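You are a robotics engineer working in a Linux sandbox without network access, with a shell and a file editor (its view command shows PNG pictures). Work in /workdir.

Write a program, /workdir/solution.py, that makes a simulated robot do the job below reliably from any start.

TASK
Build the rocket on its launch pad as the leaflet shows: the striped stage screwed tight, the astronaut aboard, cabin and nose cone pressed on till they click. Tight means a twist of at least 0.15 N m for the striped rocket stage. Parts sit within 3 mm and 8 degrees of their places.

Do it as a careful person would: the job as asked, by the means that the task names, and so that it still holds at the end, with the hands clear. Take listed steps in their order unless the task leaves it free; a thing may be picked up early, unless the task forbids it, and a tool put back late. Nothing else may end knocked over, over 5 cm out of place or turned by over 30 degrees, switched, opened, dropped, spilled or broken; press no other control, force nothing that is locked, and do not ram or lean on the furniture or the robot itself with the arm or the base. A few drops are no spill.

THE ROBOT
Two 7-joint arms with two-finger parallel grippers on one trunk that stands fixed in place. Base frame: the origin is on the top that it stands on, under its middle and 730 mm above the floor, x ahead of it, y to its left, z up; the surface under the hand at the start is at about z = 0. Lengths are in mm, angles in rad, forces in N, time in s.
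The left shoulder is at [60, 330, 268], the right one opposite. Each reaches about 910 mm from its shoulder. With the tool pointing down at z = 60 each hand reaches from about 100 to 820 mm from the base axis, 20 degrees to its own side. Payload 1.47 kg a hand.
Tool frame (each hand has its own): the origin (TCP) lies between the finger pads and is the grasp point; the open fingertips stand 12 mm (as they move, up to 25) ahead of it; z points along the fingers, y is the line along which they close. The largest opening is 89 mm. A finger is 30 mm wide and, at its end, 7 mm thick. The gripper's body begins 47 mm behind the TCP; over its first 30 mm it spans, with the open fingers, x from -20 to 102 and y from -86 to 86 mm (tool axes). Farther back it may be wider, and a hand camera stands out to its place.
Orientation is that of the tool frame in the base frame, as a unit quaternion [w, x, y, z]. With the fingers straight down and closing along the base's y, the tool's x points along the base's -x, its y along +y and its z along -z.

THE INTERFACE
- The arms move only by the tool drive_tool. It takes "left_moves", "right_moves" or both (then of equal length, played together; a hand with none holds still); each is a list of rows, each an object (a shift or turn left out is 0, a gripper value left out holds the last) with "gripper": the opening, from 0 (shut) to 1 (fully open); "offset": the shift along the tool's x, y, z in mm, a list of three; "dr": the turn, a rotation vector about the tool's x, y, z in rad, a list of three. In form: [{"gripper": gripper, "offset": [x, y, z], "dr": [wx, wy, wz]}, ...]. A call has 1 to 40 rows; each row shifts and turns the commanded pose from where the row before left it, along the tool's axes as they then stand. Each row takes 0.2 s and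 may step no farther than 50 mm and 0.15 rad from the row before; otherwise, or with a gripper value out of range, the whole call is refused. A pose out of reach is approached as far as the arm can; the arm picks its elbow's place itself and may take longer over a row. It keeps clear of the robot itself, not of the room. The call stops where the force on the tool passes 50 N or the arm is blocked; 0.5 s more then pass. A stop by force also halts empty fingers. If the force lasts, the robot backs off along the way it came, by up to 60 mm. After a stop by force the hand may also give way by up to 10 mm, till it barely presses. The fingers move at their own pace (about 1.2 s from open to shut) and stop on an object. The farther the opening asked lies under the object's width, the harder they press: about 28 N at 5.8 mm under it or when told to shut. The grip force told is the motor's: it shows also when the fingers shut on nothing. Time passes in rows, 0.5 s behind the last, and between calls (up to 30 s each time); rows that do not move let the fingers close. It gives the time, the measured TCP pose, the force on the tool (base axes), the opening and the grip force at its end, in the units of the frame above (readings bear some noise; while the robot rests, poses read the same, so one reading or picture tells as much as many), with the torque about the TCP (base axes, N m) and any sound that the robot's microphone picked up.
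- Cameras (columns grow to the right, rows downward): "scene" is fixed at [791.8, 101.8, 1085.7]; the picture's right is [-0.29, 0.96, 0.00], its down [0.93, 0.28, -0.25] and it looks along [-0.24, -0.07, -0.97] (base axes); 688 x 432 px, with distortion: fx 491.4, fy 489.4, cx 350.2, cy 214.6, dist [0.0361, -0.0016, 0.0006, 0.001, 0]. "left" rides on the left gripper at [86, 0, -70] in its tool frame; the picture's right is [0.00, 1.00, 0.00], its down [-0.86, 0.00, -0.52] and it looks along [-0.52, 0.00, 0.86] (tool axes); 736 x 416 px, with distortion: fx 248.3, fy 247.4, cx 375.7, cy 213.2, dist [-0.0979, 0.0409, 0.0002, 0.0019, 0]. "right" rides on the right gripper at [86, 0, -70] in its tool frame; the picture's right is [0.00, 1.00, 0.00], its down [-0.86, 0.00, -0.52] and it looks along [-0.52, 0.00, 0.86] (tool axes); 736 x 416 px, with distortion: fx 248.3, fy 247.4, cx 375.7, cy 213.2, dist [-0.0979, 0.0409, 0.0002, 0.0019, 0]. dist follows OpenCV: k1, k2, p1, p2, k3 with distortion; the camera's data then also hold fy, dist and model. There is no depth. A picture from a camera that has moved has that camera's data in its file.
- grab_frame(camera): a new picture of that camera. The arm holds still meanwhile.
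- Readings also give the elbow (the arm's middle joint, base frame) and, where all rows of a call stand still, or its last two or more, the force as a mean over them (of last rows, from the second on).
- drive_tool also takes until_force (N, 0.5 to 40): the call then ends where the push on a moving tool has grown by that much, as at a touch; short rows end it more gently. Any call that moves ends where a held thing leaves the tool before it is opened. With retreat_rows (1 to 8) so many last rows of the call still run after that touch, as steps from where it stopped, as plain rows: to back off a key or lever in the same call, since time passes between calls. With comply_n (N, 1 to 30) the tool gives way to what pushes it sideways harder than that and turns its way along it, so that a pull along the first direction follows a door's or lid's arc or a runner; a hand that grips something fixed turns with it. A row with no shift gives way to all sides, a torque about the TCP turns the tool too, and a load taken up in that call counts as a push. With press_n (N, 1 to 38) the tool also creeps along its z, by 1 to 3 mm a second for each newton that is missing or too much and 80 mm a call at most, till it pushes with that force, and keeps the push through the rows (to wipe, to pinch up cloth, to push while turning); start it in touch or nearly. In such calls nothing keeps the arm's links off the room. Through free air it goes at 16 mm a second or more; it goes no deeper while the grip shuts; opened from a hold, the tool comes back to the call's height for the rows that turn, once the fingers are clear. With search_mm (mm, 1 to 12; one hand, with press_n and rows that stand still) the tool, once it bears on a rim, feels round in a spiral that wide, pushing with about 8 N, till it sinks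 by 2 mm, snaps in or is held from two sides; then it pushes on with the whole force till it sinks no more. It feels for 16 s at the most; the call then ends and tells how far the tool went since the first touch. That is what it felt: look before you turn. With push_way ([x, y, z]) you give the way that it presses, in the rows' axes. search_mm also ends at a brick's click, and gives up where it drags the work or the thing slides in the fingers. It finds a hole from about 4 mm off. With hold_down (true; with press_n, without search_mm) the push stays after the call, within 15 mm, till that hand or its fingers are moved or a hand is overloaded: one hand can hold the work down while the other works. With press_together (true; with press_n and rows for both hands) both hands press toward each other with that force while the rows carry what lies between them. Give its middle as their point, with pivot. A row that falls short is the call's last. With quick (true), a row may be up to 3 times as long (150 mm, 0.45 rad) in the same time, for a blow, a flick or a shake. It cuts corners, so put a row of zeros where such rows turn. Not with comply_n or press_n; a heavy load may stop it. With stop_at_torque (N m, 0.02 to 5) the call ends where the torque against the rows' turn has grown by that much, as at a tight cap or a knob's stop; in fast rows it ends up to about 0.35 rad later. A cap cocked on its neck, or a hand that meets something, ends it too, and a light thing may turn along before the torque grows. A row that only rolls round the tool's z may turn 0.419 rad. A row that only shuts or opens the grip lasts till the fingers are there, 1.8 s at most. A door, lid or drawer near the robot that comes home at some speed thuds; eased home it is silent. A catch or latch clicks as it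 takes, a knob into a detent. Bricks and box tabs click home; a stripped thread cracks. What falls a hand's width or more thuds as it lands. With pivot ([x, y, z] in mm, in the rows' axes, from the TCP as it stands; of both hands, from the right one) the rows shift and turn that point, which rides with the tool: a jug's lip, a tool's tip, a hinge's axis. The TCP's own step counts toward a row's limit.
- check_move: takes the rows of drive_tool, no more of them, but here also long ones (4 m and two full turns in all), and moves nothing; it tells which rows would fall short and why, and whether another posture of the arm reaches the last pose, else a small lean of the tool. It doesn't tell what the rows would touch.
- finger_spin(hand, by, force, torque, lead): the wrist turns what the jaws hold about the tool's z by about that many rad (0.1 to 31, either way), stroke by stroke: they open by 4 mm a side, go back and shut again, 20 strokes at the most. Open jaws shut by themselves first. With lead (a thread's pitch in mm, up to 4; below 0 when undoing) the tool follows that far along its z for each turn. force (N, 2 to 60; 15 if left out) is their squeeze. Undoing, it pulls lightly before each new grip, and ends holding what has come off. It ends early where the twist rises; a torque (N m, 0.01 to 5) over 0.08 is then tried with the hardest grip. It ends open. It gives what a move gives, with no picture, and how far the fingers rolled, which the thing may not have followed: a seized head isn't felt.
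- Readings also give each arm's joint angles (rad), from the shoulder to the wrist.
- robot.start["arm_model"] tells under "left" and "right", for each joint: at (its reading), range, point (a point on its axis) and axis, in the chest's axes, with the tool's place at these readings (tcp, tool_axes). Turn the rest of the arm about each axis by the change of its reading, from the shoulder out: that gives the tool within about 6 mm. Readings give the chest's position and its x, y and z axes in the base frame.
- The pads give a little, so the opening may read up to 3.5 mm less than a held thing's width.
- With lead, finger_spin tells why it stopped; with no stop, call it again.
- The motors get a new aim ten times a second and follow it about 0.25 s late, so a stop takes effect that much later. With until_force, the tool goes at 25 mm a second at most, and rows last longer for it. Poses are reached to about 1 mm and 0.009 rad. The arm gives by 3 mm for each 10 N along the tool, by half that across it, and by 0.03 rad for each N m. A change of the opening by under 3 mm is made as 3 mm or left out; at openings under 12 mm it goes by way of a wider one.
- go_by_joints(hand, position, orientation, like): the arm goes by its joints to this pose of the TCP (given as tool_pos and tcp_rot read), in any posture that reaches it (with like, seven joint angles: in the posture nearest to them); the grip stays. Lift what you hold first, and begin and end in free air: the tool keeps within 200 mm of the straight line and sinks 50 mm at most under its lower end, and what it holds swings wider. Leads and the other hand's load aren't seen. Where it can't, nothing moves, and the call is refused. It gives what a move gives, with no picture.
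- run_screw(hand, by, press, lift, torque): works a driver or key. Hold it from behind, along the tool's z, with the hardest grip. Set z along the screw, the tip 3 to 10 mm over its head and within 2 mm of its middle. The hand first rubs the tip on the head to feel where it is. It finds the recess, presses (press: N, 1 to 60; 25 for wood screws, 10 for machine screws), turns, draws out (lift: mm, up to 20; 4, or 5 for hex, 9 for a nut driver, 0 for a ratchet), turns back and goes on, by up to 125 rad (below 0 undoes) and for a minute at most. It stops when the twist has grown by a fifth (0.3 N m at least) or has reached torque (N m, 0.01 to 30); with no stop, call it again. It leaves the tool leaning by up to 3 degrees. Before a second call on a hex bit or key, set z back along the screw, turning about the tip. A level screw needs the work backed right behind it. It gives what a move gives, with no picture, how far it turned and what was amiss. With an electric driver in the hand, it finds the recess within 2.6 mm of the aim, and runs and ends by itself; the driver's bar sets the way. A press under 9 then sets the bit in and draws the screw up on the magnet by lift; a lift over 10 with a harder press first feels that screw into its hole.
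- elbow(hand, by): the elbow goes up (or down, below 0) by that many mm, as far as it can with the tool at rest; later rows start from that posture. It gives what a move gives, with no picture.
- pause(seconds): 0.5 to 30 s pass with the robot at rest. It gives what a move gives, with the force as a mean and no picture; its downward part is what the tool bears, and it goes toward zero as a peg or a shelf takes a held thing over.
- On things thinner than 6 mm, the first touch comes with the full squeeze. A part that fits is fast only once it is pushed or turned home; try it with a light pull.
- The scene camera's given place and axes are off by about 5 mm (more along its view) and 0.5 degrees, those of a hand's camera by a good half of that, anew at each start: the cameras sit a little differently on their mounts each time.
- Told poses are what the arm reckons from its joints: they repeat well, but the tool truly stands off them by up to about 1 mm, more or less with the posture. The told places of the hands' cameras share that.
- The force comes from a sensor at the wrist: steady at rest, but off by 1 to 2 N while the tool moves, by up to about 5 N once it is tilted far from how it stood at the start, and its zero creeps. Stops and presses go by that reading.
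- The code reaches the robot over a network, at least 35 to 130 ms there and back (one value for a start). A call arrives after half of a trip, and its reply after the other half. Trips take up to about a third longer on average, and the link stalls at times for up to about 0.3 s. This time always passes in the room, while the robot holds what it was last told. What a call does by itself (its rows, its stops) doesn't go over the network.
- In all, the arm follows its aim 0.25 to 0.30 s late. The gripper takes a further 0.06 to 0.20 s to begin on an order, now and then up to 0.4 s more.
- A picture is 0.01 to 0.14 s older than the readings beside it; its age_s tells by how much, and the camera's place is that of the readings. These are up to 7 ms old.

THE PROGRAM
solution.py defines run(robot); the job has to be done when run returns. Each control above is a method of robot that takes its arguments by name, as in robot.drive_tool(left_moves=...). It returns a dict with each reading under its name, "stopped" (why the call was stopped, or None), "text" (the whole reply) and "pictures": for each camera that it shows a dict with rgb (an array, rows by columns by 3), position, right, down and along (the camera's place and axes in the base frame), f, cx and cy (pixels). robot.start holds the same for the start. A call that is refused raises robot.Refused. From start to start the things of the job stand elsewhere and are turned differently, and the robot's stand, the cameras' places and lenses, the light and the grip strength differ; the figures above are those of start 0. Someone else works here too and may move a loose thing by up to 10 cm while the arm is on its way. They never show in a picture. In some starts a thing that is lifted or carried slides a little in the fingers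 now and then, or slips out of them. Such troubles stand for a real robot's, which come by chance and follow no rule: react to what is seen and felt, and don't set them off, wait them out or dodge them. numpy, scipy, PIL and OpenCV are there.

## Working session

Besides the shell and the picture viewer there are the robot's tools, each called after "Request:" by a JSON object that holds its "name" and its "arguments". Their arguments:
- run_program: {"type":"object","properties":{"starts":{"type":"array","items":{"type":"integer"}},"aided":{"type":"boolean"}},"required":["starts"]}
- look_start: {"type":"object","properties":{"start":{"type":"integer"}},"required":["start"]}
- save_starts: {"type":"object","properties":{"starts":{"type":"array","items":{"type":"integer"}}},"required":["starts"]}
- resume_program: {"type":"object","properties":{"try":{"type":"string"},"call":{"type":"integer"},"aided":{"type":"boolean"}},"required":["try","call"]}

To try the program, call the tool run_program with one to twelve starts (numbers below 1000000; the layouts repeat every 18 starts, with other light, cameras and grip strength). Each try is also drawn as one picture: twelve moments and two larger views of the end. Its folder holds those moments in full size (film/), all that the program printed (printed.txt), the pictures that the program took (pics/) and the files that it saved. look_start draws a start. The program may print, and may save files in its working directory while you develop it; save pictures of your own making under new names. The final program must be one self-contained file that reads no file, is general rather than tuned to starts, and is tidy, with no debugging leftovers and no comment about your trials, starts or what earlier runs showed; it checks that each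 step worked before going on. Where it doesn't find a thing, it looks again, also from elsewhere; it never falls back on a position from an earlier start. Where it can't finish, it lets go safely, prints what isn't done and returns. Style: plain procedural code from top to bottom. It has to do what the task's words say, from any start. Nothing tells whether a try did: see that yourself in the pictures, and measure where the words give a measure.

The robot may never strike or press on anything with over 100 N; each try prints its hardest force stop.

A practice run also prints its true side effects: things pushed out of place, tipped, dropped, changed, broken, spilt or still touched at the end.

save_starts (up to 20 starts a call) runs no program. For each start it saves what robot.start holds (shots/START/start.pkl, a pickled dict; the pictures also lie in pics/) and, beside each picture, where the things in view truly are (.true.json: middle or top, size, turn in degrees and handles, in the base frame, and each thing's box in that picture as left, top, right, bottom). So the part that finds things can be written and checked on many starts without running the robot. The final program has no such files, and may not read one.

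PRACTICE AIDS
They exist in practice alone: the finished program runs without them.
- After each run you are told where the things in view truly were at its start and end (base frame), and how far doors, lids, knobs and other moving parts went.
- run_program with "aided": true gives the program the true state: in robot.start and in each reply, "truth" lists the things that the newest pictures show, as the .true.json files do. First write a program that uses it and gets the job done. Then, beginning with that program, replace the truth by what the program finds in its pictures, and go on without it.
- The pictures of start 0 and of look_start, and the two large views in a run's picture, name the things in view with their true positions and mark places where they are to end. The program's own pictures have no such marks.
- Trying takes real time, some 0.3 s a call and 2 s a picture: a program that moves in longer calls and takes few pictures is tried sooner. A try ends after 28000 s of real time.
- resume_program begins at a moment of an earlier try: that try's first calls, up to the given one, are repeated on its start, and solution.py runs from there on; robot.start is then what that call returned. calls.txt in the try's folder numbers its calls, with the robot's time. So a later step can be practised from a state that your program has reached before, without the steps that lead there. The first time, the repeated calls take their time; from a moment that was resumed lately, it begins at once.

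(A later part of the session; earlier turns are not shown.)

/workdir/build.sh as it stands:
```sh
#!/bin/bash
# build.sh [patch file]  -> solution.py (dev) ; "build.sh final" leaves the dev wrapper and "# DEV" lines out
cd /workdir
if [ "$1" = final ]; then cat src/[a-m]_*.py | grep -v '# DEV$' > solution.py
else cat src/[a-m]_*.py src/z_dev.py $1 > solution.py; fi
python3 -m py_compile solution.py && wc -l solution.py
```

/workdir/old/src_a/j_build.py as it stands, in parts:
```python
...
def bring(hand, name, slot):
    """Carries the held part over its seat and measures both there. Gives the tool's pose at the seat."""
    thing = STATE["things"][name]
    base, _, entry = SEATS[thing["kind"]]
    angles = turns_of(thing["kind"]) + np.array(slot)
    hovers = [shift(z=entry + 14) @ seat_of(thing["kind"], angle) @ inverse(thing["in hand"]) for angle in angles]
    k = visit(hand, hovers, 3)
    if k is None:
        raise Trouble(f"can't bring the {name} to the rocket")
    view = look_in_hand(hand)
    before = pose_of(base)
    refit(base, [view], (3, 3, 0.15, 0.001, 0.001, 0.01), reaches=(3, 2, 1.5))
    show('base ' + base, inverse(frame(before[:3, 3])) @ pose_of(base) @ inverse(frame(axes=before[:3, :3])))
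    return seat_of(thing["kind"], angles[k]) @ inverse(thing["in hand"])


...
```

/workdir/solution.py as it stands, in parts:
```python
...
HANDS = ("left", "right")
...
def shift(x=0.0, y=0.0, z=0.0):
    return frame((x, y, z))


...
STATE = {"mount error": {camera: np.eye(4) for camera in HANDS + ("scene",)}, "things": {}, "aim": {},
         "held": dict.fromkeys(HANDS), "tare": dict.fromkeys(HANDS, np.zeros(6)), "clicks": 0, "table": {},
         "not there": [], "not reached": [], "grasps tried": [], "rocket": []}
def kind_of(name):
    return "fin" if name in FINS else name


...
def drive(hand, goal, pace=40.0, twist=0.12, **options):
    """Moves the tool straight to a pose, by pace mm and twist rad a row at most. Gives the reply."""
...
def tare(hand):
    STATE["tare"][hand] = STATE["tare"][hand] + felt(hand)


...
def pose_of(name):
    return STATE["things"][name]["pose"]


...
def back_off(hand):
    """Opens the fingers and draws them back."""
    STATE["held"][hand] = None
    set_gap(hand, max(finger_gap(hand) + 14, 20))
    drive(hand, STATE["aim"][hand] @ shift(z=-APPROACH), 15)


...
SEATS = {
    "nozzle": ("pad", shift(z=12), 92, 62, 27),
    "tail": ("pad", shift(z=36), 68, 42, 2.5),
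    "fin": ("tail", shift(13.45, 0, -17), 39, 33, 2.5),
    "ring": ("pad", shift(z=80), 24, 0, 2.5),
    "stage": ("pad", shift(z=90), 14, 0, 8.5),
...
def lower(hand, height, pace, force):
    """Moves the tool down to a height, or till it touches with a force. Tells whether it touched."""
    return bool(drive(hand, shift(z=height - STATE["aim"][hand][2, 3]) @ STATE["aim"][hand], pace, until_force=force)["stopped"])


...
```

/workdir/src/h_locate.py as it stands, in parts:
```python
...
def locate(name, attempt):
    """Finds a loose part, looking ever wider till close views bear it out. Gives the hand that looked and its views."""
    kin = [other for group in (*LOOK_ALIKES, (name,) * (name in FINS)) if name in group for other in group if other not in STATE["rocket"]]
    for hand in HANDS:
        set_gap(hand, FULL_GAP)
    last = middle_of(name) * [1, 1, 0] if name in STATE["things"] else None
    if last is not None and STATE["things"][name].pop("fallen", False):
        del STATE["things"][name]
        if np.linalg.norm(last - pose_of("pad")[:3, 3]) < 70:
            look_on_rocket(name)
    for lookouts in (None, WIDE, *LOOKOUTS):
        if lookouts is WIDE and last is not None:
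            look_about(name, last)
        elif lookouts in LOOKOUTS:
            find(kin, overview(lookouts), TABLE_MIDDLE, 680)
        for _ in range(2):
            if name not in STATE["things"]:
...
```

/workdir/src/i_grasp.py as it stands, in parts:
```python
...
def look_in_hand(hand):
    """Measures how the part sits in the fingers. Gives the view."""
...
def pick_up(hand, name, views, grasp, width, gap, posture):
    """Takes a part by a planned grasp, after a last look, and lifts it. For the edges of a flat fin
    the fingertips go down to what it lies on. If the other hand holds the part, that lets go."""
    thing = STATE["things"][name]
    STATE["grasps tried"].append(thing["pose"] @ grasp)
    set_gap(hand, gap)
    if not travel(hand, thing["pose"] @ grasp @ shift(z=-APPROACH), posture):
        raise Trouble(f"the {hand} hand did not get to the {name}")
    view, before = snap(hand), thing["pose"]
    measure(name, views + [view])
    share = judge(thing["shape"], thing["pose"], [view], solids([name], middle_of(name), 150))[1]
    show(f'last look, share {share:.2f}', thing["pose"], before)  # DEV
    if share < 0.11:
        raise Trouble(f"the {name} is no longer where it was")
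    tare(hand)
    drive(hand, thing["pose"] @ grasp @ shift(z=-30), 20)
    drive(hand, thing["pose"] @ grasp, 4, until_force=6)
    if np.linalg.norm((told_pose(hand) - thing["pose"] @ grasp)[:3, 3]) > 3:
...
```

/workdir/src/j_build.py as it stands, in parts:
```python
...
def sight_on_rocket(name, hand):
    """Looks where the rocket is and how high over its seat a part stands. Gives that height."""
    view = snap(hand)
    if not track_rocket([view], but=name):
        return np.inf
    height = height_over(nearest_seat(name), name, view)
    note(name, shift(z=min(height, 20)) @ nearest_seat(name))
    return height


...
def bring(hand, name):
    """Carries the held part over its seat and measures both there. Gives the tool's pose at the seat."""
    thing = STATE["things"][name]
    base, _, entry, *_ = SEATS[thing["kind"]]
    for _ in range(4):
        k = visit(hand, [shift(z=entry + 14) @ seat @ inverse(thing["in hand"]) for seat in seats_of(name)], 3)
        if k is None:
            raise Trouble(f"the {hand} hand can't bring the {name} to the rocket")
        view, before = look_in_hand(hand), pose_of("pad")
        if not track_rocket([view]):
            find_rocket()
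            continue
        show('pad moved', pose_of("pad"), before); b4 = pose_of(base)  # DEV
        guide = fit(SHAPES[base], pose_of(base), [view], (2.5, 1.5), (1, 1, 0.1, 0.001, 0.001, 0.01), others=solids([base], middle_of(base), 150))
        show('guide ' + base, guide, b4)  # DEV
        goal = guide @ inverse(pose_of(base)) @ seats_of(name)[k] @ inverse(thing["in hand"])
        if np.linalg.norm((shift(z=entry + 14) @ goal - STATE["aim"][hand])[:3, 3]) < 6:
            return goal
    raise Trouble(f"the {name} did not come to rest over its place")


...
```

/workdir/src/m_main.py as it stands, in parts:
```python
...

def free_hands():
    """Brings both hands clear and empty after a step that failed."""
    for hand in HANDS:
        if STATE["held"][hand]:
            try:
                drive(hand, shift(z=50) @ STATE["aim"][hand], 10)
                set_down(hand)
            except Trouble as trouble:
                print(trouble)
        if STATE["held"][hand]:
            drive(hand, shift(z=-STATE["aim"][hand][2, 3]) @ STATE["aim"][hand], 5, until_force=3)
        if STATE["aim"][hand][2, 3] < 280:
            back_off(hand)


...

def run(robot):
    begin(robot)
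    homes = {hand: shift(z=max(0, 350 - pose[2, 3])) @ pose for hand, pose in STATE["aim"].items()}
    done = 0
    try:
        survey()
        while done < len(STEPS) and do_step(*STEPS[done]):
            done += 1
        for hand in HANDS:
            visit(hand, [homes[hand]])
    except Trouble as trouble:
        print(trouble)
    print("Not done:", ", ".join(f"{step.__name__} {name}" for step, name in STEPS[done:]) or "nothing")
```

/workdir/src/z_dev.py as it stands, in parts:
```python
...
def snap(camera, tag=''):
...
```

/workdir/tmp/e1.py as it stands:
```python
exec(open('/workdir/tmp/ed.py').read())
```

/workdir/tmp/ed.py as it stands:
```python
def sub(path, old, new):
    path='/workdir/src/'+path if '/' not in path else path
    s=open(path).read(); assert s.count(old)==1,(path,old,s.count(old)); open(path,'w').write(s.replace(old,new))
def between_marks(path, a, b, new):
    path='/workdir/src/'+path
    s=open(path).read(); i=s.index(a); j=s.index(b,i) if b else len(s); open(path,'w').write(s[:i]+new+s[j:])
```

Request:
{"name": "run_program", "arguments": {"starts": [36,41,38,40,43,46], "aided": true}}

```text
start 36: the program ran to its end; ended at 1176 s after 675 calls; force stops 0; side effects: none; picture: runs/032_start36/film.png
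truly, at the start (base frame, mm): launch pad middle [457.0, 16.0, 52.0], turned 115.0 degrees; rocket nozzle middle [441.0, -149.0, 12.0], turned -55.0 degrees; slotted tail section middle [431.0, -313.0, 34.0], turned -164.0 degrees; locking ring middle [534.0, -254.0, 17.0], turned 102.0 degrees; rocket fin middle [587.0, 275.0, 43.0], turned 85.0 degrees; rocket fin middle [537.0, 279.0, 43.0], turned 85.0 degrees; rocket fin middle [488.0, 283.0, 43.0], turned 85.0 degrees; rocket fin middle [438.0, 287.0, 43.0], turned 85.0 degrees; astronaut figure middle [451.0, 170.0, 23.0], turned -25.0 degrees; striped rocket stage middle [647.0, -34.0, 29.0], turned 164.0 degrees; rocket cabin middle [592.0, 122.0, 20.0], turned 91.0 degrees; nose cone middle [398.0, 404.0, 31.0], turned -147.0 degrees; toy rocket leaflet middle [174.0, 6.0, 133.0], turned 89.0 degrees; hull board middle [491.0, -296.0, 6.0], turned 88.0 degrees; fin board middle [527.0, 341.0, 17.0], turned 85.0 degrees
truly, at the end (base frame, mm): launch pad middle [456.0, 17.0, 52.0], turned 116.0 degrees; rocket nozzle middle [456.0, 18.0, 24.0], turned 84.0 degrees; slotted tail section middle [456.0, 16.0, 58.0], turned -154.0 degrees; locking ring middle [457.0, 17.0, 85.0], turned 150.0 degrees; rocket fin middle [441.0, 49.0, 49.0], turned 116.0 degrees; rocket fin middle [489.0, 32.0, 49.0], turned 26.0 degrees; rocket fin middle [424.0, 1.0, 49.0], turned -154.0 degrees; rocket fin middle [472.0, -16.0, 49.0], turned -64.0 degrees; striped rocket stage middle [456.0, 17.0, 118.0], turned 167.0 degrees; rocket cabin middle [456.0, 17.0, 160.0], turned 53.0 degrees; nose cone middle [456.0, 17.0, 208.0], turned 88.0 degrees; toy rocket leaflet middle [180.0, 4.0, 133.0], turned 88.0 degrees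; hull board middle [491.0, -296.0, 6.0], turned 88.0 degrees; fin board middle [527.0, 341.0, 17.0], turned 85.0 degrees
DROP nozzle carry [448.37 -66.89 108.17]
put_on nozzle: the nozzle slipped out of the right hand
DROP fin 2 lift [537.48 279.    78.83]
put_on fin 2: the fin 2 slipped out of the left hand
DROP cabin carry [523.46  70.76 116.06]
put_on cabin: the cabin slipped out of the left hand
TRUTH slid cabin [4.2 1.  6.4] dtilt 30.4
TRUTH slid cabin [2.6 0.  4.9] dtilt 11.8
TRUTH moved toy rocket leaflet [174.   6. 133.] [180.   4. 133.] at 922.7 step cabin
Not done: nothing
real 1770 cpu 260 pictures 140 sim 1175.9

start 41: the program ran to its end; ended at 1207 s after 700 calls; force stops 0; side effects: none; picture: runs/032_start41/film.png
truly, at the start (base frame, mm): launch pad middle [470.0, -37.0, 52.0], turned -162.0 degrees; rocket nozzle middle [604.0, -232.0, 24.0], turned -33.0 degrees; slotted tail section middle [365.0, -388.0, 34.0], turned 24.0 degrees; locking ring middle [495.0, -383.0, 17.0], turned -82.0 degrees; rocket fin middle [543.0, 238.0, 43.0], turned 92.0 degrees; rocket fin middle [493.0, 236.0, 43.0], turned 92.0 degrees; rocket fin middle [443.0, 235.0, 43.0], turned 92.0 degrees; rocket fin middle [393.0, 233.0, 43.0], turned 92.0 degrees; astronaut figure middle [658.0, 213.0, 23.0], turned -35.0 degrees; striped rocket stage middle [464.0, -481.0, 34.0], turned 134.0 degrees; rocket cabin middle [392.0, 143.0, 20.0], turned -132.0 degrees; nose cone middle [495.0, 77.0, 20.0], turned -91.0 degrees; hull board middle [504.0, -333.0, 6.0], turned 90.0 degrees; toy rocket leaflet middle [182.0, -25.0, 133.0], turned 87.0 degrees; fin board middle [476.0, 297.0, 17.0], turned 92.0 degrees
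truly, at the end (base frame, mm): launch pad middle [469.0, -38.0, 52.0], turned -161.0 degrees; rocket nozzle middle [468.0, -38.0, 24.0], turned 18.0 degrees; slotted tail section middle [469.0, -38.0, 58.0], turned 19.0 degrees; locking ring middle [469.0, -38.0, 85.0], turned 4.0 degrees; rocket fin middle [458.0, -4.0, 49.0], turned 109.0 degrees; rocket fin middle [435.0, -50.0, 49.0], turned -161.0 degrees; rocket fin middle [503.0, -26.0, 49.0], turned 19.0 degrees; rocket fin middle [480.0, -72.0, 49.0], turned -71.0 degrees; striped rocket stage middle [469.0, -38.0, 118.0], turned -108.0 degrees; rocket cabin middle [469.0, -38.0, 160.0], turned -109.0 degrees; nose cone middle [469.0, -38.0, 208.0], turned 60.0 degrees; green test lead middle [381.0, 540.0, 3.0]; green lead plug middle [281.0, 502.0, 7.0], turned 90.0 degrees; fin board middle [475.0, 297.0, 17.0], turned 92.0 degrees; hull board middle [504.0, -333.0, 6.0], turned 90.0 degrees; green lead plug middle [281.0, 578.0, 7.0], turned 90.0 degrees
DROP fin 3 lift [442.08 235.07  78.97]
TRUTH slid fin 3 [-9.2 -0.5 32.1] dtilt 59.0
put_on fin 3: the fin 3 slipped out of the left hand
put_on fin 3: the fin 3 slipped out of the left hand
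DRAG fin 3 [449.6   80.14   4.03]
DROP ring over [473.31 -34.44 128.98]
put_on ring: the ring slipped out of the right hand
TRUTH slid stage [1.1 0.2 6.5] dtilt 1.0
DROP astronaut carry [562.72  88.33 120.3 ]
put_on astronaut: the astronaut slipped out of the left hand
TRUTH slid astronaut [3.7 0.5 1.5] dtilt 9.3
Not done: nothing
real 1784 cpu 260 pictures 147 sim 1206.6

start 38: the program ran to its end; ended at 483 s after 263 calls; force stops 0; side effects: none; picture: runs/032_start38/film.png
truly, at the start (base frame, mm): launch pad middle [467.0, 58.0, 52.0], turned 106.0 degrees; rocket nozzle middle [639.0, 80.0, 12.0], turned 82.0 degrees; slotted tail section middle [501.0, -87.0, 22.0], turned -122.0 degrees; locking ring middle [374.0, -225.0, 12.0], turned 178.0 degrees; rocket fin middle [536.0, 248.0, 43.0], turned 92.0 degrees; rocket fin middle [486.0, 246.0, 43.0], turned 92.0 degrees; rocket fin middle [436.0, 245.0, 43.0], turned 92.0 degrees; rocket fin middle [386.0, 243.0, 43.0], turned 92.0 degrees; astronaut figure middle [345.0, 127.0, 23.0], turned -146.0 degrees; striped rocket stage middle [657.0, -90.0, 29.0], turned 80.0 degrees; rocket cabin middle [540.0, 316.0, 32.0], turned 71.0 degrees; nose cone middle [369.0, 438.0, 27.0], turned -178.0 degrees; hull board middle [520.0, -290.0, 6.0], turned 79.0 degrees; toy rocket leaflet middle [172.0, 18.0, 133.0], turned 94.0 degrees; fin board middle [469.0, 307.0, 17.0], turned 92.0 degrees
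truly, at the end (base frame, mm): launch pad middle [468.0, 58.0, 52.0], turned 106.0 degrees; rocket nozzle middle [468.0, 57.0, 24.0], turned 79.0 degrees; slotted tail section middle [468.0, 58.0, 58.0], turned 16.0 degrees; locking ring middle [374.0, -225.0, 12.0], turned 178.0 degrees; rocket fin middle [458.0, 92.0, 49.0], turned 107.0 degrees; rocket fin middle [486.0, 246.0, 43.0], turned 92.0 degrees; rocket fin middle [436.0, 245.0, 43.0], turned 92.0 degrees; rocket fin middle [386.0, 243.0, 43.0], turned 92.0 degrees; astronaut figure middle [343.0, 127.0, 23.0], turned -147.0 degrees; striped rocket stage middle [657.0, -90.0, 29.0], turned 80.0 degrees; rocket cabin middle [540.0, 316.0, 32.0], turned 71.0 degrees; nose cone middle [369.0, 438.0, 27.0], turned -178.0 degrees; fin board middle [469.0, 307.0, 17.0], turned 92.0 degrees; toy rocket leaflet middle [172.0, 18.0, 133.0], turned 94.0 degrees; hull board middle [520.0, -290.0, 6.0], turned 79.0 degrees
DROP tail carry [482.91 -15.93 117.25]
put_on tail: the tail slipped out of the right hand
DROP fin 1 over [460.87  95.96 108.09]
put_on fin 1: the fin 1 slipped out of the left hand
DRAG fin 1 [387.24 143.22   4.49]
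DRAG fin 1 [344.82  35.53   4.39]
dev stop
Not done: put_on fin 2, put_on fin 3, put_on fin 4, put_on ring, put_on stage, screw_tight stage, put_on cabin, press_home cabin, put_on astronaut, put_on nose, press_home nose
real 682 cpu 132 pictures 67 sim 483.2

start 40: the program ran to its end; ended at 477 s after 292 calls; force stops 0; side effects: none; picture: runs/032_start40/film.png
truly, at the start (base frame, mm): launch pad middle [421.0, -41.0, 52.0], turned 7.0 degrees; rocket nozzle middle [388.0, -250.0, 20.0], turned -145.0 degrees; slotted tail section middle [541.0, -355.0, 34.0], turned -113.0 degrees; locking ring middle [634.0, -102.0, 5.0], turned -31.0 degrees; rocket fin middle [587.0, 174.0, 43.0], turned 93.0 degrees; rocket fin middle [537.0, 171.0, 43.0], turned 93.0 degrees; rocket fin middle [487.0, 168.0, 43.0], turned 93.0 degrees; rocket fin middle [437.0, 166.0, 43.0], turned 93.0 degrees; astronaut figure middle [335.0, 164.0, 23.0], turned 118.0 degrees; striped rocket stage middle [535.0, -197.0, 29.0], turned 26.0 degrees; rocket cabin middle [541.0, 5.0, 20.0], turned 74.0 degrees; nose cone middle [580.0, 418.0, 20.0], turned 20.0 degrees; fin board middle [519.0, 231.0, 17.0], turned 93.0 degrees; hull board middle [491.0, -379.0, 6.0], turned 92.0 degrees; toy rocket leaflet middle [183.0, -36.0, 133.0], turned 93.0 degrees; green lead plug middle [281.0, 452.0, 7.0], turned 90.0 degrees
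truly, at the end (base frame, mm): launch pad middle [421.0, -41.0, 52.0], turned 7.0 degrees; rocket nozzle middle [421.0, -41.0, 24.0], turned 171.0 degrees; slotted tail section middle [421.0, -41.0, 58.0], turned 6.0 degrees; locking ring middle [634.0, -102.0, 5.0], turned -31.0 degrees; rocket fin middle [416.0, -5.0, 49.0], turned 100.0 degrees; rocket fin middle [385.0, -45.0, 49.0], turned -174.0 degrees; rocket fin middle [457.0, -37.0, 49.0], turned 6.0 degrees; rocket fin middle [425.0, -77.0, 49.0], turned -84.0 degrees; astronaut figure middle [335.0, 164.0, 23.0], turned 118.0 degrees; striped rocket stage middle [535.0, -197.0, 29.0], turned 26.0 degrees; rocket cabin middle [541.0, 5.0, 20.0], turned 74.0 degrees; nose cone middle [580.0, 418.0, 20.0], turned 20.0 degrees; toy rocket leaflet middle [183.0, -36.0, 133.0], turned 93.0 degrees; hull board middle [491.0, -379.0, 6.0], turned 92.0 degrees; fin board middle [518.0, 231.0, 17.0], turned 93.0 degrees; green test lead middle [381.0, 490.0, 3.0]
DROP tail lift [ 539.7  -354.78   70.51]
put_on tail: the tail slipped out of the right hand
DROP fin 4 carry [428.82  57.89 139.81]
put_on fin 4: the fin 4 slipped out of the left hand
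DRAG fin 4 [478.32  70.75   5.76]
TRUTH slid fin 4 [1.  0.7 4.7] dtilt 0.2
dev stop
Not done: put_on ring, put_on stage, screw_tight stage, put_on cabin, press_home cabin, put_on astronaut, put_on nose, press_home nose
real 672 cpu 103 pictures 75 sim 476.7

start 43: the program ran to its end; ended at 1126 s after 626 calls; force stops 0; side effects: rocket tank on the floor; picture: runs/032_start43/film.png
truly, at the start (base frame, mm): launch pad middle [450.0, -60.0, 52.0], turned 90.0 degrees; rocket nozzle middle [686.0, -306.0, 18.0], turned -3.0 degrees; slotted tail section middle [603.0, -151.0, 22.0], turned -96.0 degrees; locking ring middle [369.0, -310.0, 13.0], turned -141.0 degrees; rocket fin middle [563.0, 192.0, 43.0], turned 93.0 degrees; rocket fin middle [513.0, 189.0, 43.0], turned 93.0 degrees; rocket fin middle [464.0, 187.0, 43.0], turned 93.0 degrees; rocket fin middle [414.0, 184.0, 43.0], turned 93.0 degrees; astronaut figure middle [609.0, -38.0, 23.0], turned 49.0 degrees; striped rocket stage middle [506.0, -173.0, 29.0], turned -174.0 degrees; rocket cabin middle [373.0, 290.0, 32.0], turned 163.0 degrees; nose cone middle [366.0, 62.0, 20.0], turned -161.0 degrees; toy rocket leaflet middle [218.0, -20.0, 133.0], turned 94.0 degrees; hull board middle [516.0, -364.0, 6.0], turned 83.0 degrees; fin board middle [495.0, 250.0, 17.0], turned 93.0 degrees
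truly, at the end (base frame, mm): launch pad middle [450.0, -60.0, 52.0], turned 90.0 degrees; rocket nozzle middle [451.0, -61.0, 24.0], turned 136.0 degrees; slotted tail section middle [450.0, -60.0, 58.0], turned 89.0 degrees; locking ring middle [449.0, -60.0, 85.0], turned -139.0 degrees; rocket fin middle [451.0, -24.0, 49.0], turned 89.0 degrees; rocket fin middle [415.0, -59.0, 49.0], turned 179.0 degrees; rocket fin middle [486.0, -61.0, 49.0], turned -2.0 degrees; rocket fin middle [450.0, -96.0, 49.0], turned -90.0 degrees; astronaut figure middle [609.0, -38.0, 23.0], turned 49.0 degrees; striped rocket stage middle [825.0, 205.0, -706.0], turned 88.0 degrees; rocket cabin middle [373.0, 290.0, 32.0], turned 163.0 degrees; nose cone middle [366.0, 62.0, 20.0], turned -161.0 degrees; toy rocket leaflet middle [218.0, -20.0, 133.0], turned 94.0 degrees; hull board middle [516.0, -364.0, 6.0], turned 83.0 degrees; fin board middle [495.0, 250.0, 17.0], turned 93.0 degrees
DROP tail over [453.71 -55.29 146.48]
put_on tail: the tail slipped out of the right hand
DROP fin 2 pad [461.39 -22.81 188.68]
put_on fin 2: the fin 2 slipped out of the left hand
DRAG fin 2 [423.92  88.96   3.8 ]
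DROP stage over [453.75 -55.85 152.36]
put_on stage: the stage slipped out of the right hand
put_on stage: the stage is not to be found
put_on stage: the stage is not to be found
put_on stage: the stage is not to be found
not reached right [ -72. -339.  153.] [ 2.39 -1.42  0.7   2.96  0.57  1.72 -0.64]
put_on stage: the stage is not to be found
Not done: put_on stage, screw_tight stage, put_on cabin, press_home cabin, put_on astronaut, put_on nose, press_home nose
real 1415 cpu 265 pictures 186 sim 1126.4

start 46: the program ran to its end; ended at 1434 s after 891 calls; force stops 0; side effects: rocket pilot on the floor; picture: runs/032_start46/film.png
truly, at the start (base frame, mm): launch pad middle [470.0, -77.0, 52.0], turned 126.0 degrees; rocket nozzle middle [649.0, -71.0, 12.0], turned 121.0 degrees; slotted tail section middle [292.0, -314.0, 22.0], turned -97.0 degrees; locking ring middle [624.0, -341.0, 12.0], turned -4.0 degrees; rocket fin middle [530.0, 177.0, 43.0], turned 89.0 degrees; rocket fin middle [480.0, 179.0, 43.0], turned 89.0 degrees; rocket fin middle [430.0, 180.0, 43.0], turned 89.0 degrees; rocket fin middle [380.0, 181.0, 43.0], turned 89.0 degrees; astronaut figure middle [388.0, 46.0, 23.0], turned 93.0 degrees; striped rocket stage middle [475.0, -524.0, 24.0], turned 174.0 degrees; rocket cabin middle [565.0, 383.0, 20.0], turned -159.0 degrees; nose cone middle [407.0, 387.0, 23.0], turned 134.0 degrees; hull board middle [468.0, -341.0, 6.0], turned 93.0 degrees; fin board middle [467.0, 240.0, 17.0], turned 89.0 degrees; toy rocket leaflet middle [184.0, -17.0, 133.0], turned 96.0 degrees
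truly, at the end (base frame, mm): launch pad middle [469.0, -77.0, 52.0], turned 126.0 degrees; rocket nozzle middle [469.0, -78.0, 24.0], turned 116.0 degrees; slotted tail section middle [469.0, -78.0, 58.0], turned -54.0 degrees; locking ring middle [469.0, -77.0, 85.0], turned 15.0 degrees; rocket fin middle [440.0, -99.0, 49.0], turned -144.0 degrees; rocket fin middle [448.0, -49.0, 49.0], turned 126.0 degrees; rocket fin middle [498.0, -56.0, 49.0], turned 36.0 degrees; rocket fin middle [490.0, -106.0, 49.0], turned -54.0 degrees; astronaut figure middle [851.0, 310.0, -721.0], turned -99.0 degrees; striped rocket stage middle [469.0, -77.0, 118.0], turned -172.0 degrees; rocket cabin middle [469.0, -77.0, 160.0], turned 171.0 degrees; nose cone middle [407.0, 387.0, 23.0], turned 134.0 degrees; hull board middle [468.0, -341.0, 6.0], turned 93.0 degrees; fin board middle [466.0, 240.0, 17.0], turned 89.0 degrees; toy rocket leaflet middle [184.0, -17.0, 133.0], turned 96.0 degrees
DROP fin 1 carry [500.46  46.32 140.57]
put_on fin 1: the fin 1 slipped out of the left hand
put_on fin 2: the fin 2 slipped out of the left hand
TRUTH slid fin 2 [-1.3 -0.5  4. ] dtilt -0.1
TRUTH slid fin 2 [-0.8 -0.   7.2] dtilt 1.0
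TRUTH slid fin 3 [-0.1  0.9  5.5] dtilt 4.0
put_on fin 3: the fin 3 does not go in
DROP cabin over [473.35 -73.7  187.23]
put_on cabin: the cabin slipped out of the left hand
DROP astronaut over [472.74 -74.36 223.45]
put_on astronaut: the astronaut slipped out of the left hand
put_on astronaut: the astronaut is not to be found
put_on astronaut: the astronaut is not to be found
put_on astronaut: the astronaut is not to be found
put_on astronaut: the astronaut is not to be found
Not done: put_on astronaut, put_on nose, press_home nose
real 2030 cpu 200 pictures 219 sim 1433.6
```

```bash
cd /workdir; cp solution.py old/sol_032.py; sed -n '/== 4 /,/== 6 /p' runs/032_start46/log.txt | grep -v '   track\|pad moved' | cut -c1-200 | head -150
```

```text
== 4 put_on fin 2 time 288.9 call 166 real 435 shots 48
   search fin 2 2 130 0.42 at [480.6 178.4  43.7] tilt 2 | truth off [ 0.6 -0.6  0.7] tilt 2 dyaw -0.2
   seat check [ 169.4  -143.77   -6.67] deg [  0.72   1.74 -36.88]
   planned left 2.989397040536886
   last look, share 0.47 [ 0.24 -0.07  0.27] deg [-0.01 -0.21 -0.41]
   gripped fin 2 4.0 25.7
   truth in hand fin 2 [0.  0.2 0.8] dtilt 0.4
   in hand evidence [35. 44. 27. 37. 30. 30. 32. 26. 22. 32. 15. 22. 19. 45. 27. 41.]
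   pixels 0.0
   in hand [-0.02 -0.12 -0.02] deg [-0.02  0.   -0.07]
   . 315.4 go_by_joints left  [455.0, -15.3, 176.9] F [-1.4, -1.1, -0.3] gap 0.0 heard: thud | stopped (left hand): the held thing left the tool; the commanded pose is now the measured one
put_on fin 2: the fin 2 slipped out of the left hand
   on rocket 0.0070253574615306725 [490.99 -87.81  43.5 ]
   search astronaut 3 100 0.46 at [389.   45.6  26.4] tilt 1 | truth off [ 1.  -0.4  3.4] tilt 0 dyaw 0.0
   search fin 2 3 260 0.60 at [ 640.7 -194.1    3.3] tilt 89 | truth off [-0.3 -1.1  0.3] tilt 90 dyaw -0.1
   search fin 2 2 130 0.59 at [ 640.7 -194.     5.2] tilt 89 | truth off [-0.3 -1.   2.2] tilt 90 dyaw -0.7
   seat check [187.94 106.6  -14.67] deg [ 84.42 -36.7  -36.61]
   planned right 1.2642428664875591
   last look, share 0.56 [-0.02 -0.25  0.17] deg [ 0.    0.11 -0.  ]
   floor 0.47638890794138433 [-0.5  -0.5   1.1   0.04 -0.04  0.02]
   gripped fin 2 45.4 27.6
TRUTH slid fin 2 [-1.3 -0.5  4. ] dtilt -0.1
   in hand evidence [ -1.  44.  25.  29.  44.   0.  50.  32.   8.  29.  13.   0.  29. -13.  16. -11.]
   pixels 2.902007712698037
   in hand [ 0.11 -0.22  0.12] deg [-0.01 -0.04 -0.1 ]
   search fin 2 2 30 0.45 at [ 416.4 -116.   222. ] tilt 0 | truth off [0.4 0.  1. ] tilt 0 dyaw -0.3
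   last look, share 0.47 [ 0.01 -0.3  -0.11] deg [-0.1   0.1   0.36]
   gripped fin 2 4.0 25.2
   truth in hand fin 2 [-0.1 -0.5  1.2] dtilt -0.7
   in hand evidence [39. 43. 31. 39. 43. 33. 35. 27. 20. 35. 27. 23. 35. 44. 27. 39.]
   pixels 0.0
   in hand [-0.06 -0.15 -0.02] deg [-0.06  0.02 -0.05]
TRUTH slid fin 2 [-0.8 -0.   7.2] dtilt 1.0
   in hand evidence [27. 40. 22. 30. 40. 37. 41. 43. 37. 41. 39. 39. 37. 26. 16. 24.]
   pixels 9.66447257683879
   in hand [ 0.44 -0.02  5.27] deg [ 0.06 -0.75 -0.02]
   guide tail [0.1  0.05 0.  ] deg [-0.01  0.    0.34]
   left -0.1 [ 0.66 -0.38] [ 0.    0.2   0.7  -0.03  0.01  0.02]
   over seat [0.54 0.54] [0.3 0.3]
   seat check [-0.   0.   0.3] deg [0. 0. 0.]
== 5 put_on fin 3 time 397.4 call 238 real 566 shots 67
   search fin 3 2 130 0.47 at [430.6 180.1  43.2] tilt 2 | truth off [0.6 0.1 0.2] tilt 2 dyaw -0.2
   seat check [ 91.74 212.5   -6.18] deg [-0.49  1.58 52.58]
   planned left 3.412620595375838
   last look, share 0.45 [ 0.1  -0.38  0.14] deg [-0.29 -0.09 -0.02]
   gripped fin 3 4.0 26.0
   truth in hand fin 3 [ 0.4 -0.2 -0. ] dtilt 0.4
   in hand evidence [35. 45. 26. 37. 31. 33. 32. 28. 23. 32. 15. 25. 20. 45. 26. 42.]
   pixels 2.2837053442277124
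   in hand [-0.02 -0.12 -0.02] deg [-0.02  0.   -0.07]
   truth in hand fin 3 [ 0.2 -0.2  2.4] dtilt 3.0
   in hand evidence [30. 36. 26. 43. 45. 32. 37. 35. 33. 37. 31. 32. 27. 26. 25. 43.]
   pixels 7.32889393379304
   in hand [ 0.99 -0.    0.88] deg [ 0.12 -2.52 -0.03]
   guide tail [ 0.03 -0.12 -0.  ] deg [0.   0.01 0.24]
   left 29.5 [-0.35 -0.5 ] [-1.4  -1.    0.   -0.06  0.07  0.01]
   left 28.3 [ 0.05 -0.9 ] [-1.5  -0.9  -0.6  -0.07  0.01  0.01]
TRUTH slid fin 3 [-0.1  0.9  5.5] dtilt 4.0
   in hand evidence [25. 35. 20. 42. 36. 23. 43. 40. 32. 42. 38. 35. 42. 22. 18. 29.]
   pixels 12.73412521380044
   in hand [-0.   -0.03  2.71] deg [-0.04 -6.85 -0.03]
   guide tail [ 0.06 -0.12  0.  ] deg [0.   0.   0.25]
   left 38.8 [ 0.21 -0.01] [ 0.    0.3   0.7  -0.04  0.05  0.01]
   left 38.6 [ 0.51 -0.01] [-0.2   0.5   0.9  -0.02  0.03  0.  ]
   left 38.8 [ 0.31 -0.21] [ 0.    0.4   0.8  -0.02  0.06  0.  ]
   left 38.8 [-0.19  0.29] [-0.1   0.3   0.5  -0.02  0.03  0.01]
   left 39.1 [-0.19 -0.01] [0.2  0.   0.   0.   0.03 0.01]
   left 39.3 [-0.49 -0.11] [ 0.1   0.2   0.   -0.02  0.03  0.01]
   left 17.3 [1.71 1.19] [ 0.8   0.   -0.2   0.02 -0.09  0.05]
   left 16.0 [1.71 1.09] [ 0.3   0.6   0.6   0.05 -0.09  0.02]
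   truth in hand fin 3 [3.3 0.8 1.8] dtilt 3.0
   in hand evidence [42. 42. 32. 27. 39. 37. 26. 39. 36. 27. 36. 33. 25. 42. 32. 32.]
   pixels 0.0
   in hand [-0.    0.01 -0.03] deg [-0.    0.01 -0.03]
   guide tail [-0.04 -0.04  0.  ] deg [ 0. -0. -0.]
   left 38.8 [ 0.42 -0.2 ] [-0.4   0.3   0.8  -0.03 -0.03  0.  ]
   left 38.6 [ 0.72 -0.1 ] [-0.1   0.2   0.8  -0.01  0.   -0.01]
   left 38.7 [ 0.12 -0.3 ] [-0.1   0.4   0.6   0.   -0.01 -0.01]
   left 39.1 [0.22 0.7 ] [-0.4   0.2   0.7   0.01 -0.01 -0.01]
   left 38.9 [0.32 0.2 ] [ 0.1   0.2   0.5   0.02  0.   -0.01]
   left 38.6 [-0.08  0.  ] [ 0.    0.2   0.7   0.02 -0.03 -0.01]
   left 38.8 [-0.28  0.3 ] [-0.1   0.3   0.8   0.   -0.01 -0.01]
   left 38.6 [-0.38 -0.4 ] [-0.2   0.4   0.8   0.   -0.01 -0.02]
   left 38.7 [-0.38  0.9 ] [-0.4   0.1   1.    0.   -0.02  0.  ]
   left 39.5 [ 1.62 -0.1 ] [ 1.4   0.8   1.    0.03 -0.07  0.01]
   truth in hand fin 3 [2.4 0.6 2.1] dtilt 3.0
   in hand evidence [42. 43. 33. 27. 37. 36. 27. 39. 37. 27. 37. 26. 21. 43. 33. 32.]
   pixels 0.0
   in hand [-0.01  0.02 -0.04] deg [ 0.01  0.01 -0.03]
   guide tail [-0.14 -0.01  0.01] deg [-0.   -0.    0.08]
   left 38.2 [ 0.46 -0.16] [-0.1   0.2   1.   -0.03  0.05 -0.02]
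   left 37.9 [ 0.96 -0.26] [-0.3   0.4   0.7  -0.03  0.02 -0.02]
   left 38.5 [0.16 0.14] [-0.2   0.4   1.1  -0.02  0.06 -0.02]
   left 38.5 [-0.64 -0.56] [ 0.    0.4   0.7  -0.04  0.04 -0.01]
   left 38.4 [0.26 0.74] [-0.1   0.5   1.   -0.05 -0.01 -0.01]
   left 38.4 [-0.04  0.24] [ 0.1   0.6   0.8  -0.06  0.04  0.  ]
   left 39.7 [ 1.36 -0.26] [ 1.7   1.2   1.1   0.01 -0.03  0.  ]
   left 39.9 [ 1.46 -0.16] [ 1.5   1.2   1.    0.01 -0.02 -0.01]
   left 39.7 [ 1.46 -0.26] [ 1.8   1.2   1.    0.   -0.01  0.  ]
   left 39.5 [ 2.06 -0.16] [ 1.8   1.4   1.   -0.05 -0.01  0.01]
   left 39.4 [1.76 0.14] [1.7  1.2  1.   0.02 0.   0.  ]
   left 39.9 [ 1.56 -0.56] [ 0.5   0.9   0.4  -0.05  0.01 -0.01]
   left 39.0 [1.86 0.44] [ 1.6   1.    1.    0.   -0.04  0.01]
   left 39.3 [ 2.16 -0.06] [ 1.7   1.1   1.2   0.01 -0.02  0.  ]
   left 39.5 [1.86 0.04] [ 1.7   1.3   0.8  -0.03  0.    0.  ]
   left 39.8 [1.76 0.14] [ 1.8   1.2   0.9  -0.01  0.01  0.  ]
put_on fin 3: the fin 3 does not go in
   truth in hand fin 3 [ 2.4 -0.1  1.5] dtilt -3.4
   in hand evidence [45. 46. 37. 31. 38. 45. 33. 41. 36. 33. 32. 22. 26. 37. 37. 36.]
   pixels 0.0
   in hand [-0.   -0.   -0.04] deg [-0.02 -0.   -0.02]
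   set down lean 33.0 tool 24.0 [383.79 303.05  56.37]
   search fin 3 2 130 0.46 at [385.8 300.6  32.6] tilt 33 | truth off [ 0.8 -0.4  1.6] tilt 33 dyaw -0.3
   seat check [133.89 354.98 -26.  ] deg [ 28.24 -23.73  96.78]
   planned left 3.112235287734224
   last look, share 0.52 [ 0.2  -0.26 -0.12] deg [-0.21 -0.26  0.07]
   gripped fin 3 4.0 25.7
   truth in hand fin 3 [0.3 0.1 1.2] dtilt -1.1
   in hand evidence [47. 48. 32. 39. 41. 36. 40. 29. 35. 36. 22. 27. 22. 32. 27. 46.]
   pixels 0.0
   in hand [-0.02 -0.13 -0.02] deg [-0.01  0.03 -0.07]
   truth in hand fin 3 [ 0.7 -0.2  0.8] dtilt 1.0
   in hand evidence [43. 44. 31. 37. 43. 32. 33. 22. 33. 34. 23. 29. 22. 32. 28. 41.]
   pixels 0.0
   in hand [-0.01 -0.01 -0.02] deg [ 0.02  0.02 -0.02]
   guide tail [-0.14  0.06 -0.02] deg [-0.    0.01  0.32]
   left 0.1 [0.18 0.06] [-0.3   0.5   2.7  -0.02  0.01 -0.01]
   over seat [0.53 0.53] [-0.18 -0.18]
   seat check [ 0.   -0.   -0.18] deg [0. 0. 0.]
== 6 put_on fin 4 time 599.1 call 379 real 872 shots 82
```

```bash
cd /workdir && cat > tmp/e2.py <<'EOF'
exec(open('/workdir/tmp/ed.py').read())
between_marks('m_main.py','def free_hands():','def run(robot):','''def lay_down(hand):
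    """Lowers the held part straight down till it touches."""
    tare(hand)
    lower(hand, 0, 4, 3)


def free_hands():
    """Brings both hands clear and empty after a step that failed."""
    for hand in HANDS:
        for way in (set_down, lay_down):
            try:
                if STATE["held"][hand]:
                    drive(hand, shift(z=50 * (way is set_down)) @ STATE["aim"][hand], 10)
                    way(hand)
            except (Trouble, STATE["robot"].Refused) as trouble:
                print(trouble)
        if STATE["aim"][hand][2, 3] < 280 or STATE["held"][hand]:
            back_off(hand)


def do_step(step, name):
    """Tries a step till it works, five times at the most. Tells whether it did."""
    for attempt in range(5):
        try:
            step(name, attempt)
            return True
        except (Trouble, STATE["robot"].Refused) as trouble:
            print(f"{step.__name__} {name}: {trouble}")
            free_hands()
    return False


''')
sub('m_main.py','''    except Trouble as trouble:
        print(trouble)
    print("Not done''','''    except (Trouble, robot.Refused) as trouble:
        print(trouble)
    print("Not done''')
sub('h_locate.py','''        if np.linalg.norm(last - pose_of("pad")[:3, 3]) < 70:''','''        if np.linalg.norm(last - pose_of("pad")[:3, 3]) < 70 and SEATS[kind_of(name)][0] in ("pad", *STATE["rocket"]):''')
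EOF
python3 tmp/e2.py; bash build.sh final; python3 -m pyflakes solution.py 2>&1 | head; python3 - <<'EOF'
import ast,re
src=open('/workdir/solution.py').read();t=ast.parse(src)
names=[n.name for n in t.body if isinstance(n,(ast.FunctionDef,ast.ClassDef))]
for n in t.body:
    if isinstance(n,ast.Assign):
        names+=[x.id for tg in n.targets for x in ast.walk(tg) if isinstance(x,ast.Name)]
print('unused',[n for n in names if len(re.findall(r'\b'+n+r'\b',src))<2])
print('dups',{n for n in names if names.count(n)>1})
import builtins
defined=set(names)|set(dir(builtins))|{'np','cv2','itertools','Rotation','linear_sum_assignment'}
for f in t.body:
    if isinstance(f,ast.FunctionDef):
        loc={x.id for x in ast.walk(f) if isinstance(x,ast.Name) and isinstance(x.ctx,ast.Store)}|{a.arg for x in ast.walk(f) if isinstance(x,ast.arguments) for a in x.args+([x.vararg] if x.vararg else [])+([x.kwarg] if x.kwarg else [])}|{h.name for h in ast.walk(f) if isinstance(h,ast.ExceptHandler)}
        used={x.id for x in ast.walk(f) if isinstance(x,ast.Name) and isinstance(x.ctx,ast.Load)}
        if used-loc-defined: print('undefined',f.name,used-loc-defined)
        un={n for n in loc-used if n and n!='_'}
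        if un: print('unused local',f.name,un)
print('longest',max(len(l) for l in src.split('\n')),sum(len(l)>140 for l in src.split('\n')),'lines over 140')
EOF
grep -n "print(" solution.py
```

```text
2003 solution.py
python3.13: No module named pyflakes
unused ['run']
dups set()
unused local plan_edge_grasp {'k'}
unused local pick_up {'before'}
unused local hand_over {'k'}
unused local bring {'before'}
longest 166 29 lines over 140
1974:                print(trouble)
1986:            print(f"{step.__name__} {name}: {trouble}")
2002:        print(trouble)
2003:    print("Not done:", ", ".join(f"{step.__name__} {name}" for step, name in STEPS[done:]) or "nothing")
```

```bash
cd /workdir && python3 - <<'EOF'
exec(open('/workdir/tmp/ed.py').read())
sub('i_grasp.py','''    view, before = snap(hand), thing["pose"]
''','''    view = snap(hand)
    before = thing["pose"]  # DEV
''')
sub('j_build.py','''        view, before = look_in_hand(hand), pose_of("pad")
''','''        view = look_in_hand(hand)
        before = pose_of("pad")  # DEV
''')
EOF
grep -n '.\{136,\}' src/[a-m]_*.py | grep -v '# DEV$' | cut -c5-
```

```text
b_shapes.py:79:    for at in itertools.product(*[spread(a, b, 2.4 * spacing)[:, 0] for a, b in zip(corners.min(0)[:, None], corners.max(0)[:, None])]):
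b_shapes.py:123:                    keep &= piece_depth(other, points[:, :3] * [0.99, 0.99, 1] if other["cut"] else points[:, :3]) < (-0.3 if other["cut"] else 0.3)
c_parts.py:21:        prism([[(4.1, 22.8), (12, 20.6), (34, 0), (45, 0), (45, 32.3), (22, 55.6), (11.2, 60.2), (4.1, 60.2)]], -2.05, 2.05, "red", UPRIGHT, 2),
c_parts.py:25:                             (17, 50, "white"), (17, 55.5, "white"), (15.5, 57, "white"), (0, 57, None), (0, 16, None), (4.5, 16, None)])),
c_parts.py:27:        lathe([(0, 7, None), (17.3, 7, None), (17.3, 0, "blue"), (24, 0, "blue"), (24, 11.8, "bluish"), (11.9, 11.8, "bluish"), (11.9, 16.7, "blue"),
c_parts.py:30:    "astronaut": assemble(lathe([(0, 0, "orange"), (8.9, 0, "orange"), (8.9, 4.6, "orange"), (7.75, 8.6, "orange"), (8.75, 23.5, "orange"),
c_parts.py:33:    "nose": assemble(lathe([(24.4, 0, "red"), (27.45, 0, "red"), (27.6, 10, "red"), (26.1, 20, "red"), (23.25, 30, "red"), (19.25, 40, "red"),
c_parts.py:52:                         ((14, 47.2, 10.2), (14, 50, 10.2), Z), ((14, 52.3, -3), (14, 52.3, 9), Y), ((14, 53.4, -26), (14, 53.4, -11), Y)])
c_parts.py:53:FINGER_POINTS, FINGER_TANGENTS, FINGER_OUTWARD = np.array([(point, unit(b - a), out) for side in (1, -1) for a, b, out in FINGER_LINES * [1, side, 1]
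d_vision.py:102:            blocks = [edge_rows(view, carry(pose, points), tangents @ pose[:3, :3].T, reach, middle) for view, points, tangents in seen]
d_vision.py:120:            left, right, before, after = (sample(view["rgb"], pixels + side * way) for way in (along[..., ::-1] * [1, -1], along) for side in (1.2, -1.2))
d_vision.py:121:            contrast = np.maximum(np.linalg.norm(left - right, axis=2) - np.linalg.norm(before - after, axis=2) - 1, 0) / (0.035 * left.mean(2) + 3.5)
e_arms.py:52:    return joints, np.where((np.abs(miss).max(1) < 2e-3) & (room > 0.16 * margin) & (agility > 0.04 + 0.04 * margin) & (joints[:, 3] > 0.5 * margin), cost, np.inf)
e_arms.py:98:    theirs = [*zip(theirs[0, sizes > 10], sizes[sizes > 10]), *((centre, SHOULDER) for centre in shoulder_balls(other, joint_angles(other)[None])[0])]
e_arms.py:148:        seeds[:, 6] = np.arctan2(twist[:, 1, 0] - twist[:, 0, 1], twist[:, 0, 0] + twist[:, 1, 1]) * np.sign(np.dot(model["axis"][6], model["tool_axes"][2]))
e_arms.py:153:            cost[good] += np.where(room < least, np.inf, (np.maximum(least + 12 - room, 0) / 8) ** 2).sum(1) + misgivings(hand, joints[good])
e_arms.py:195:    count = int(max(np.linalg.norm((goal - start)[:3, 3]) / pace, np.linalg.norm(turn_vector(goal[:3, :3].T @ start[:3, :3])) / twist)) + 1
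f_look.py:42:    slack = np.concatenate([[20, 20, 0.7, 0.002, 0.002, 0.5]] * len(names) + [[4, 4, 4, 0.008, 0.008, 0.008]] * len(cameras) + [[0.3] * 3] * len(views))
f_look.py:59:            block, value = edge_rows(view, carry(view["tool"], FINGER_POINTS), FINGER_TANGENTS @ view["tool"][:3, :3].T, min(reach, 3), eye[:3, 3])
g_find.py:42:SHAKES = [size * np.r_[15 * level(angle), level(angle + np.pi / 2)] for size in (0.35, 0.2) for angle in np.arange(6) * np.pi / 3 + size * 3]
g_find.py:75:            colours.append(np.log(sample(view["rgb"], pixels)[:, 0] + 4)[in_picture(view, pixels) & (sample(view["free"], pixels)[:, 0] == 1)])
g_find.py:93:        total, weight = (cv2.blur(cv2.blur(image.astype(np.float32), (91, 91)), (91, 91)) for image in (ground * (bright + 0.25 * slate), ground))
g_find.py:145:    grid = np.stack(np.meshgrid(middle[0] + steps, middle[1] + steps, 6 + 0.8 * shape["spots"][shape["paints"] == paint, 2].mean()), -1)[:, :, 0]
g_find.py:151:    heat -= np.max([cv2.morphologyEx(heat, cv2.MORPH_OPEN, line.astype(np.uint8)) for line in (np.ones((1, 29)), np.ones((29, 1)), np.eye(21), np.eye(21)[::-1])], 0)
g_find.py:172:    by_rack = "fin board" in STATE["things"] and depth(SHAPES["fin board"], carry(inverse(pose_of("fin board")), place * [1, 1, 0] + [[0, 0, 33]]))[0] > -15
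g_find.py:178:        scores = paint_scores(shape, nudged(shape, np.repeat(poses, len(steps), 0), np.tile(steps, (len(poses), 1)), highest), views, maps)
g_find.py:249:        flipped = max((sharpen(kind, entry[2] @ shift(z=2 * pivot) @ spin(np.pi, X), views, others) for pivot in pivots), key=evidence_of)
g_find.py:260:    rough = sorted((rough_poses(kind, place, views, maps) for place in likely_places(kind, views, maps, middle, within)), key=lambda poses: -poses[0][0])
g_find.py:267:        nearby = [solid for solid in others if np.linalg.norm(carry(solid[1], solid[0]["middle"]) - place) < solid[0]["radius"] + shape["radius"] + 100]
g_find.py:268:        best = sorted(views, key=lambda view: -view_weight(view, place) * sample(view["free"], project(view, carry(poses[0], shape["spots"]))).mean()
g_find.py:287:    return {names[row]: found[row, column] for row, column in zip(*linear_sum_assignment(gains, maximize=True)) if (row, column) in found}
h_locate.py:45:        if len([name for names in (FURNITURE[:1], FURNITURE[1:3], FURNITURE[3:]) for name in find(names, views, TABLE_MIDDLE, 680)]) == len(FURNITURE):
h_locate.py:80:        if views and find(["pad"], views, middle, 140) and min(judge(SHAPES["pad"], pose_of("pad"), [view])[1] for view in views) > 0.05:
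h_locate.py:114:        if other != name and other in STATE["things"] and other not in STATE["rocket"] and np.linalg.norm(middle_of(other) - place) < 240:
h_locate.py:134:    kin = [other for group in (*LOOK_ALIKES, (name,) * (name in FINS)) if name in group for other in group if other not in STATE["rocket"]]
i_grasp.py:111:                costs += np.min([postures(hand, parts @ other, GRIPS[kind][0] + 16, spare=[name], least=0.3)[1] for other in again], 0).clip(0, 10)
i_grasp.py:266:    tools = np.array([pointing_down(top, yaw, pitch) @ shift(z=-finger_reach(0)) for pitch in (0, 0.4, -0.4) for yaw in np.arange(12) * np.pi / 6])
i_grasp.py:270:        costs = sum(postures(hand, shift(*share * slide + 6 * Z) @ tools, spare=[name], least=0.3)[1] for share in np.linspace(0, 1, 5))
i_grasp.py:298:    poses = np.array([shift(x, side * y, 190) @ spin(-side * angle - heading(grasp[:3, 2])) for x in (440, 520) for y in (-120, 0, 120) for angle in (0.8, 1.2, 1.6)])
j_build.py:61:    seated = np.linalg.norm(miss[:2]) < 2.5 and -2.5 < miss[2] < {"stage": 8.5, "cabin": 3.5, "nose": 3.8}.get(name, 2.2) and angle_between(pose[:3, 2], Z) < 0.12
j_build.py:82:        guide = fit(SHAPES[base], pose_of(base), [view], (2.5, 1.5), (1, 1, 0.1, 0.001, 0.001, 0.01), others=solids([base], middle_of(base), 150))
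j_build.py:195:    return bool(drive(hand, STATE["aim"][hand] @ spin(angle) @ shift(z=THREAD_PITCH * angle / (2 * np.pi)), twist=0.1, **options)["stopped"])
```

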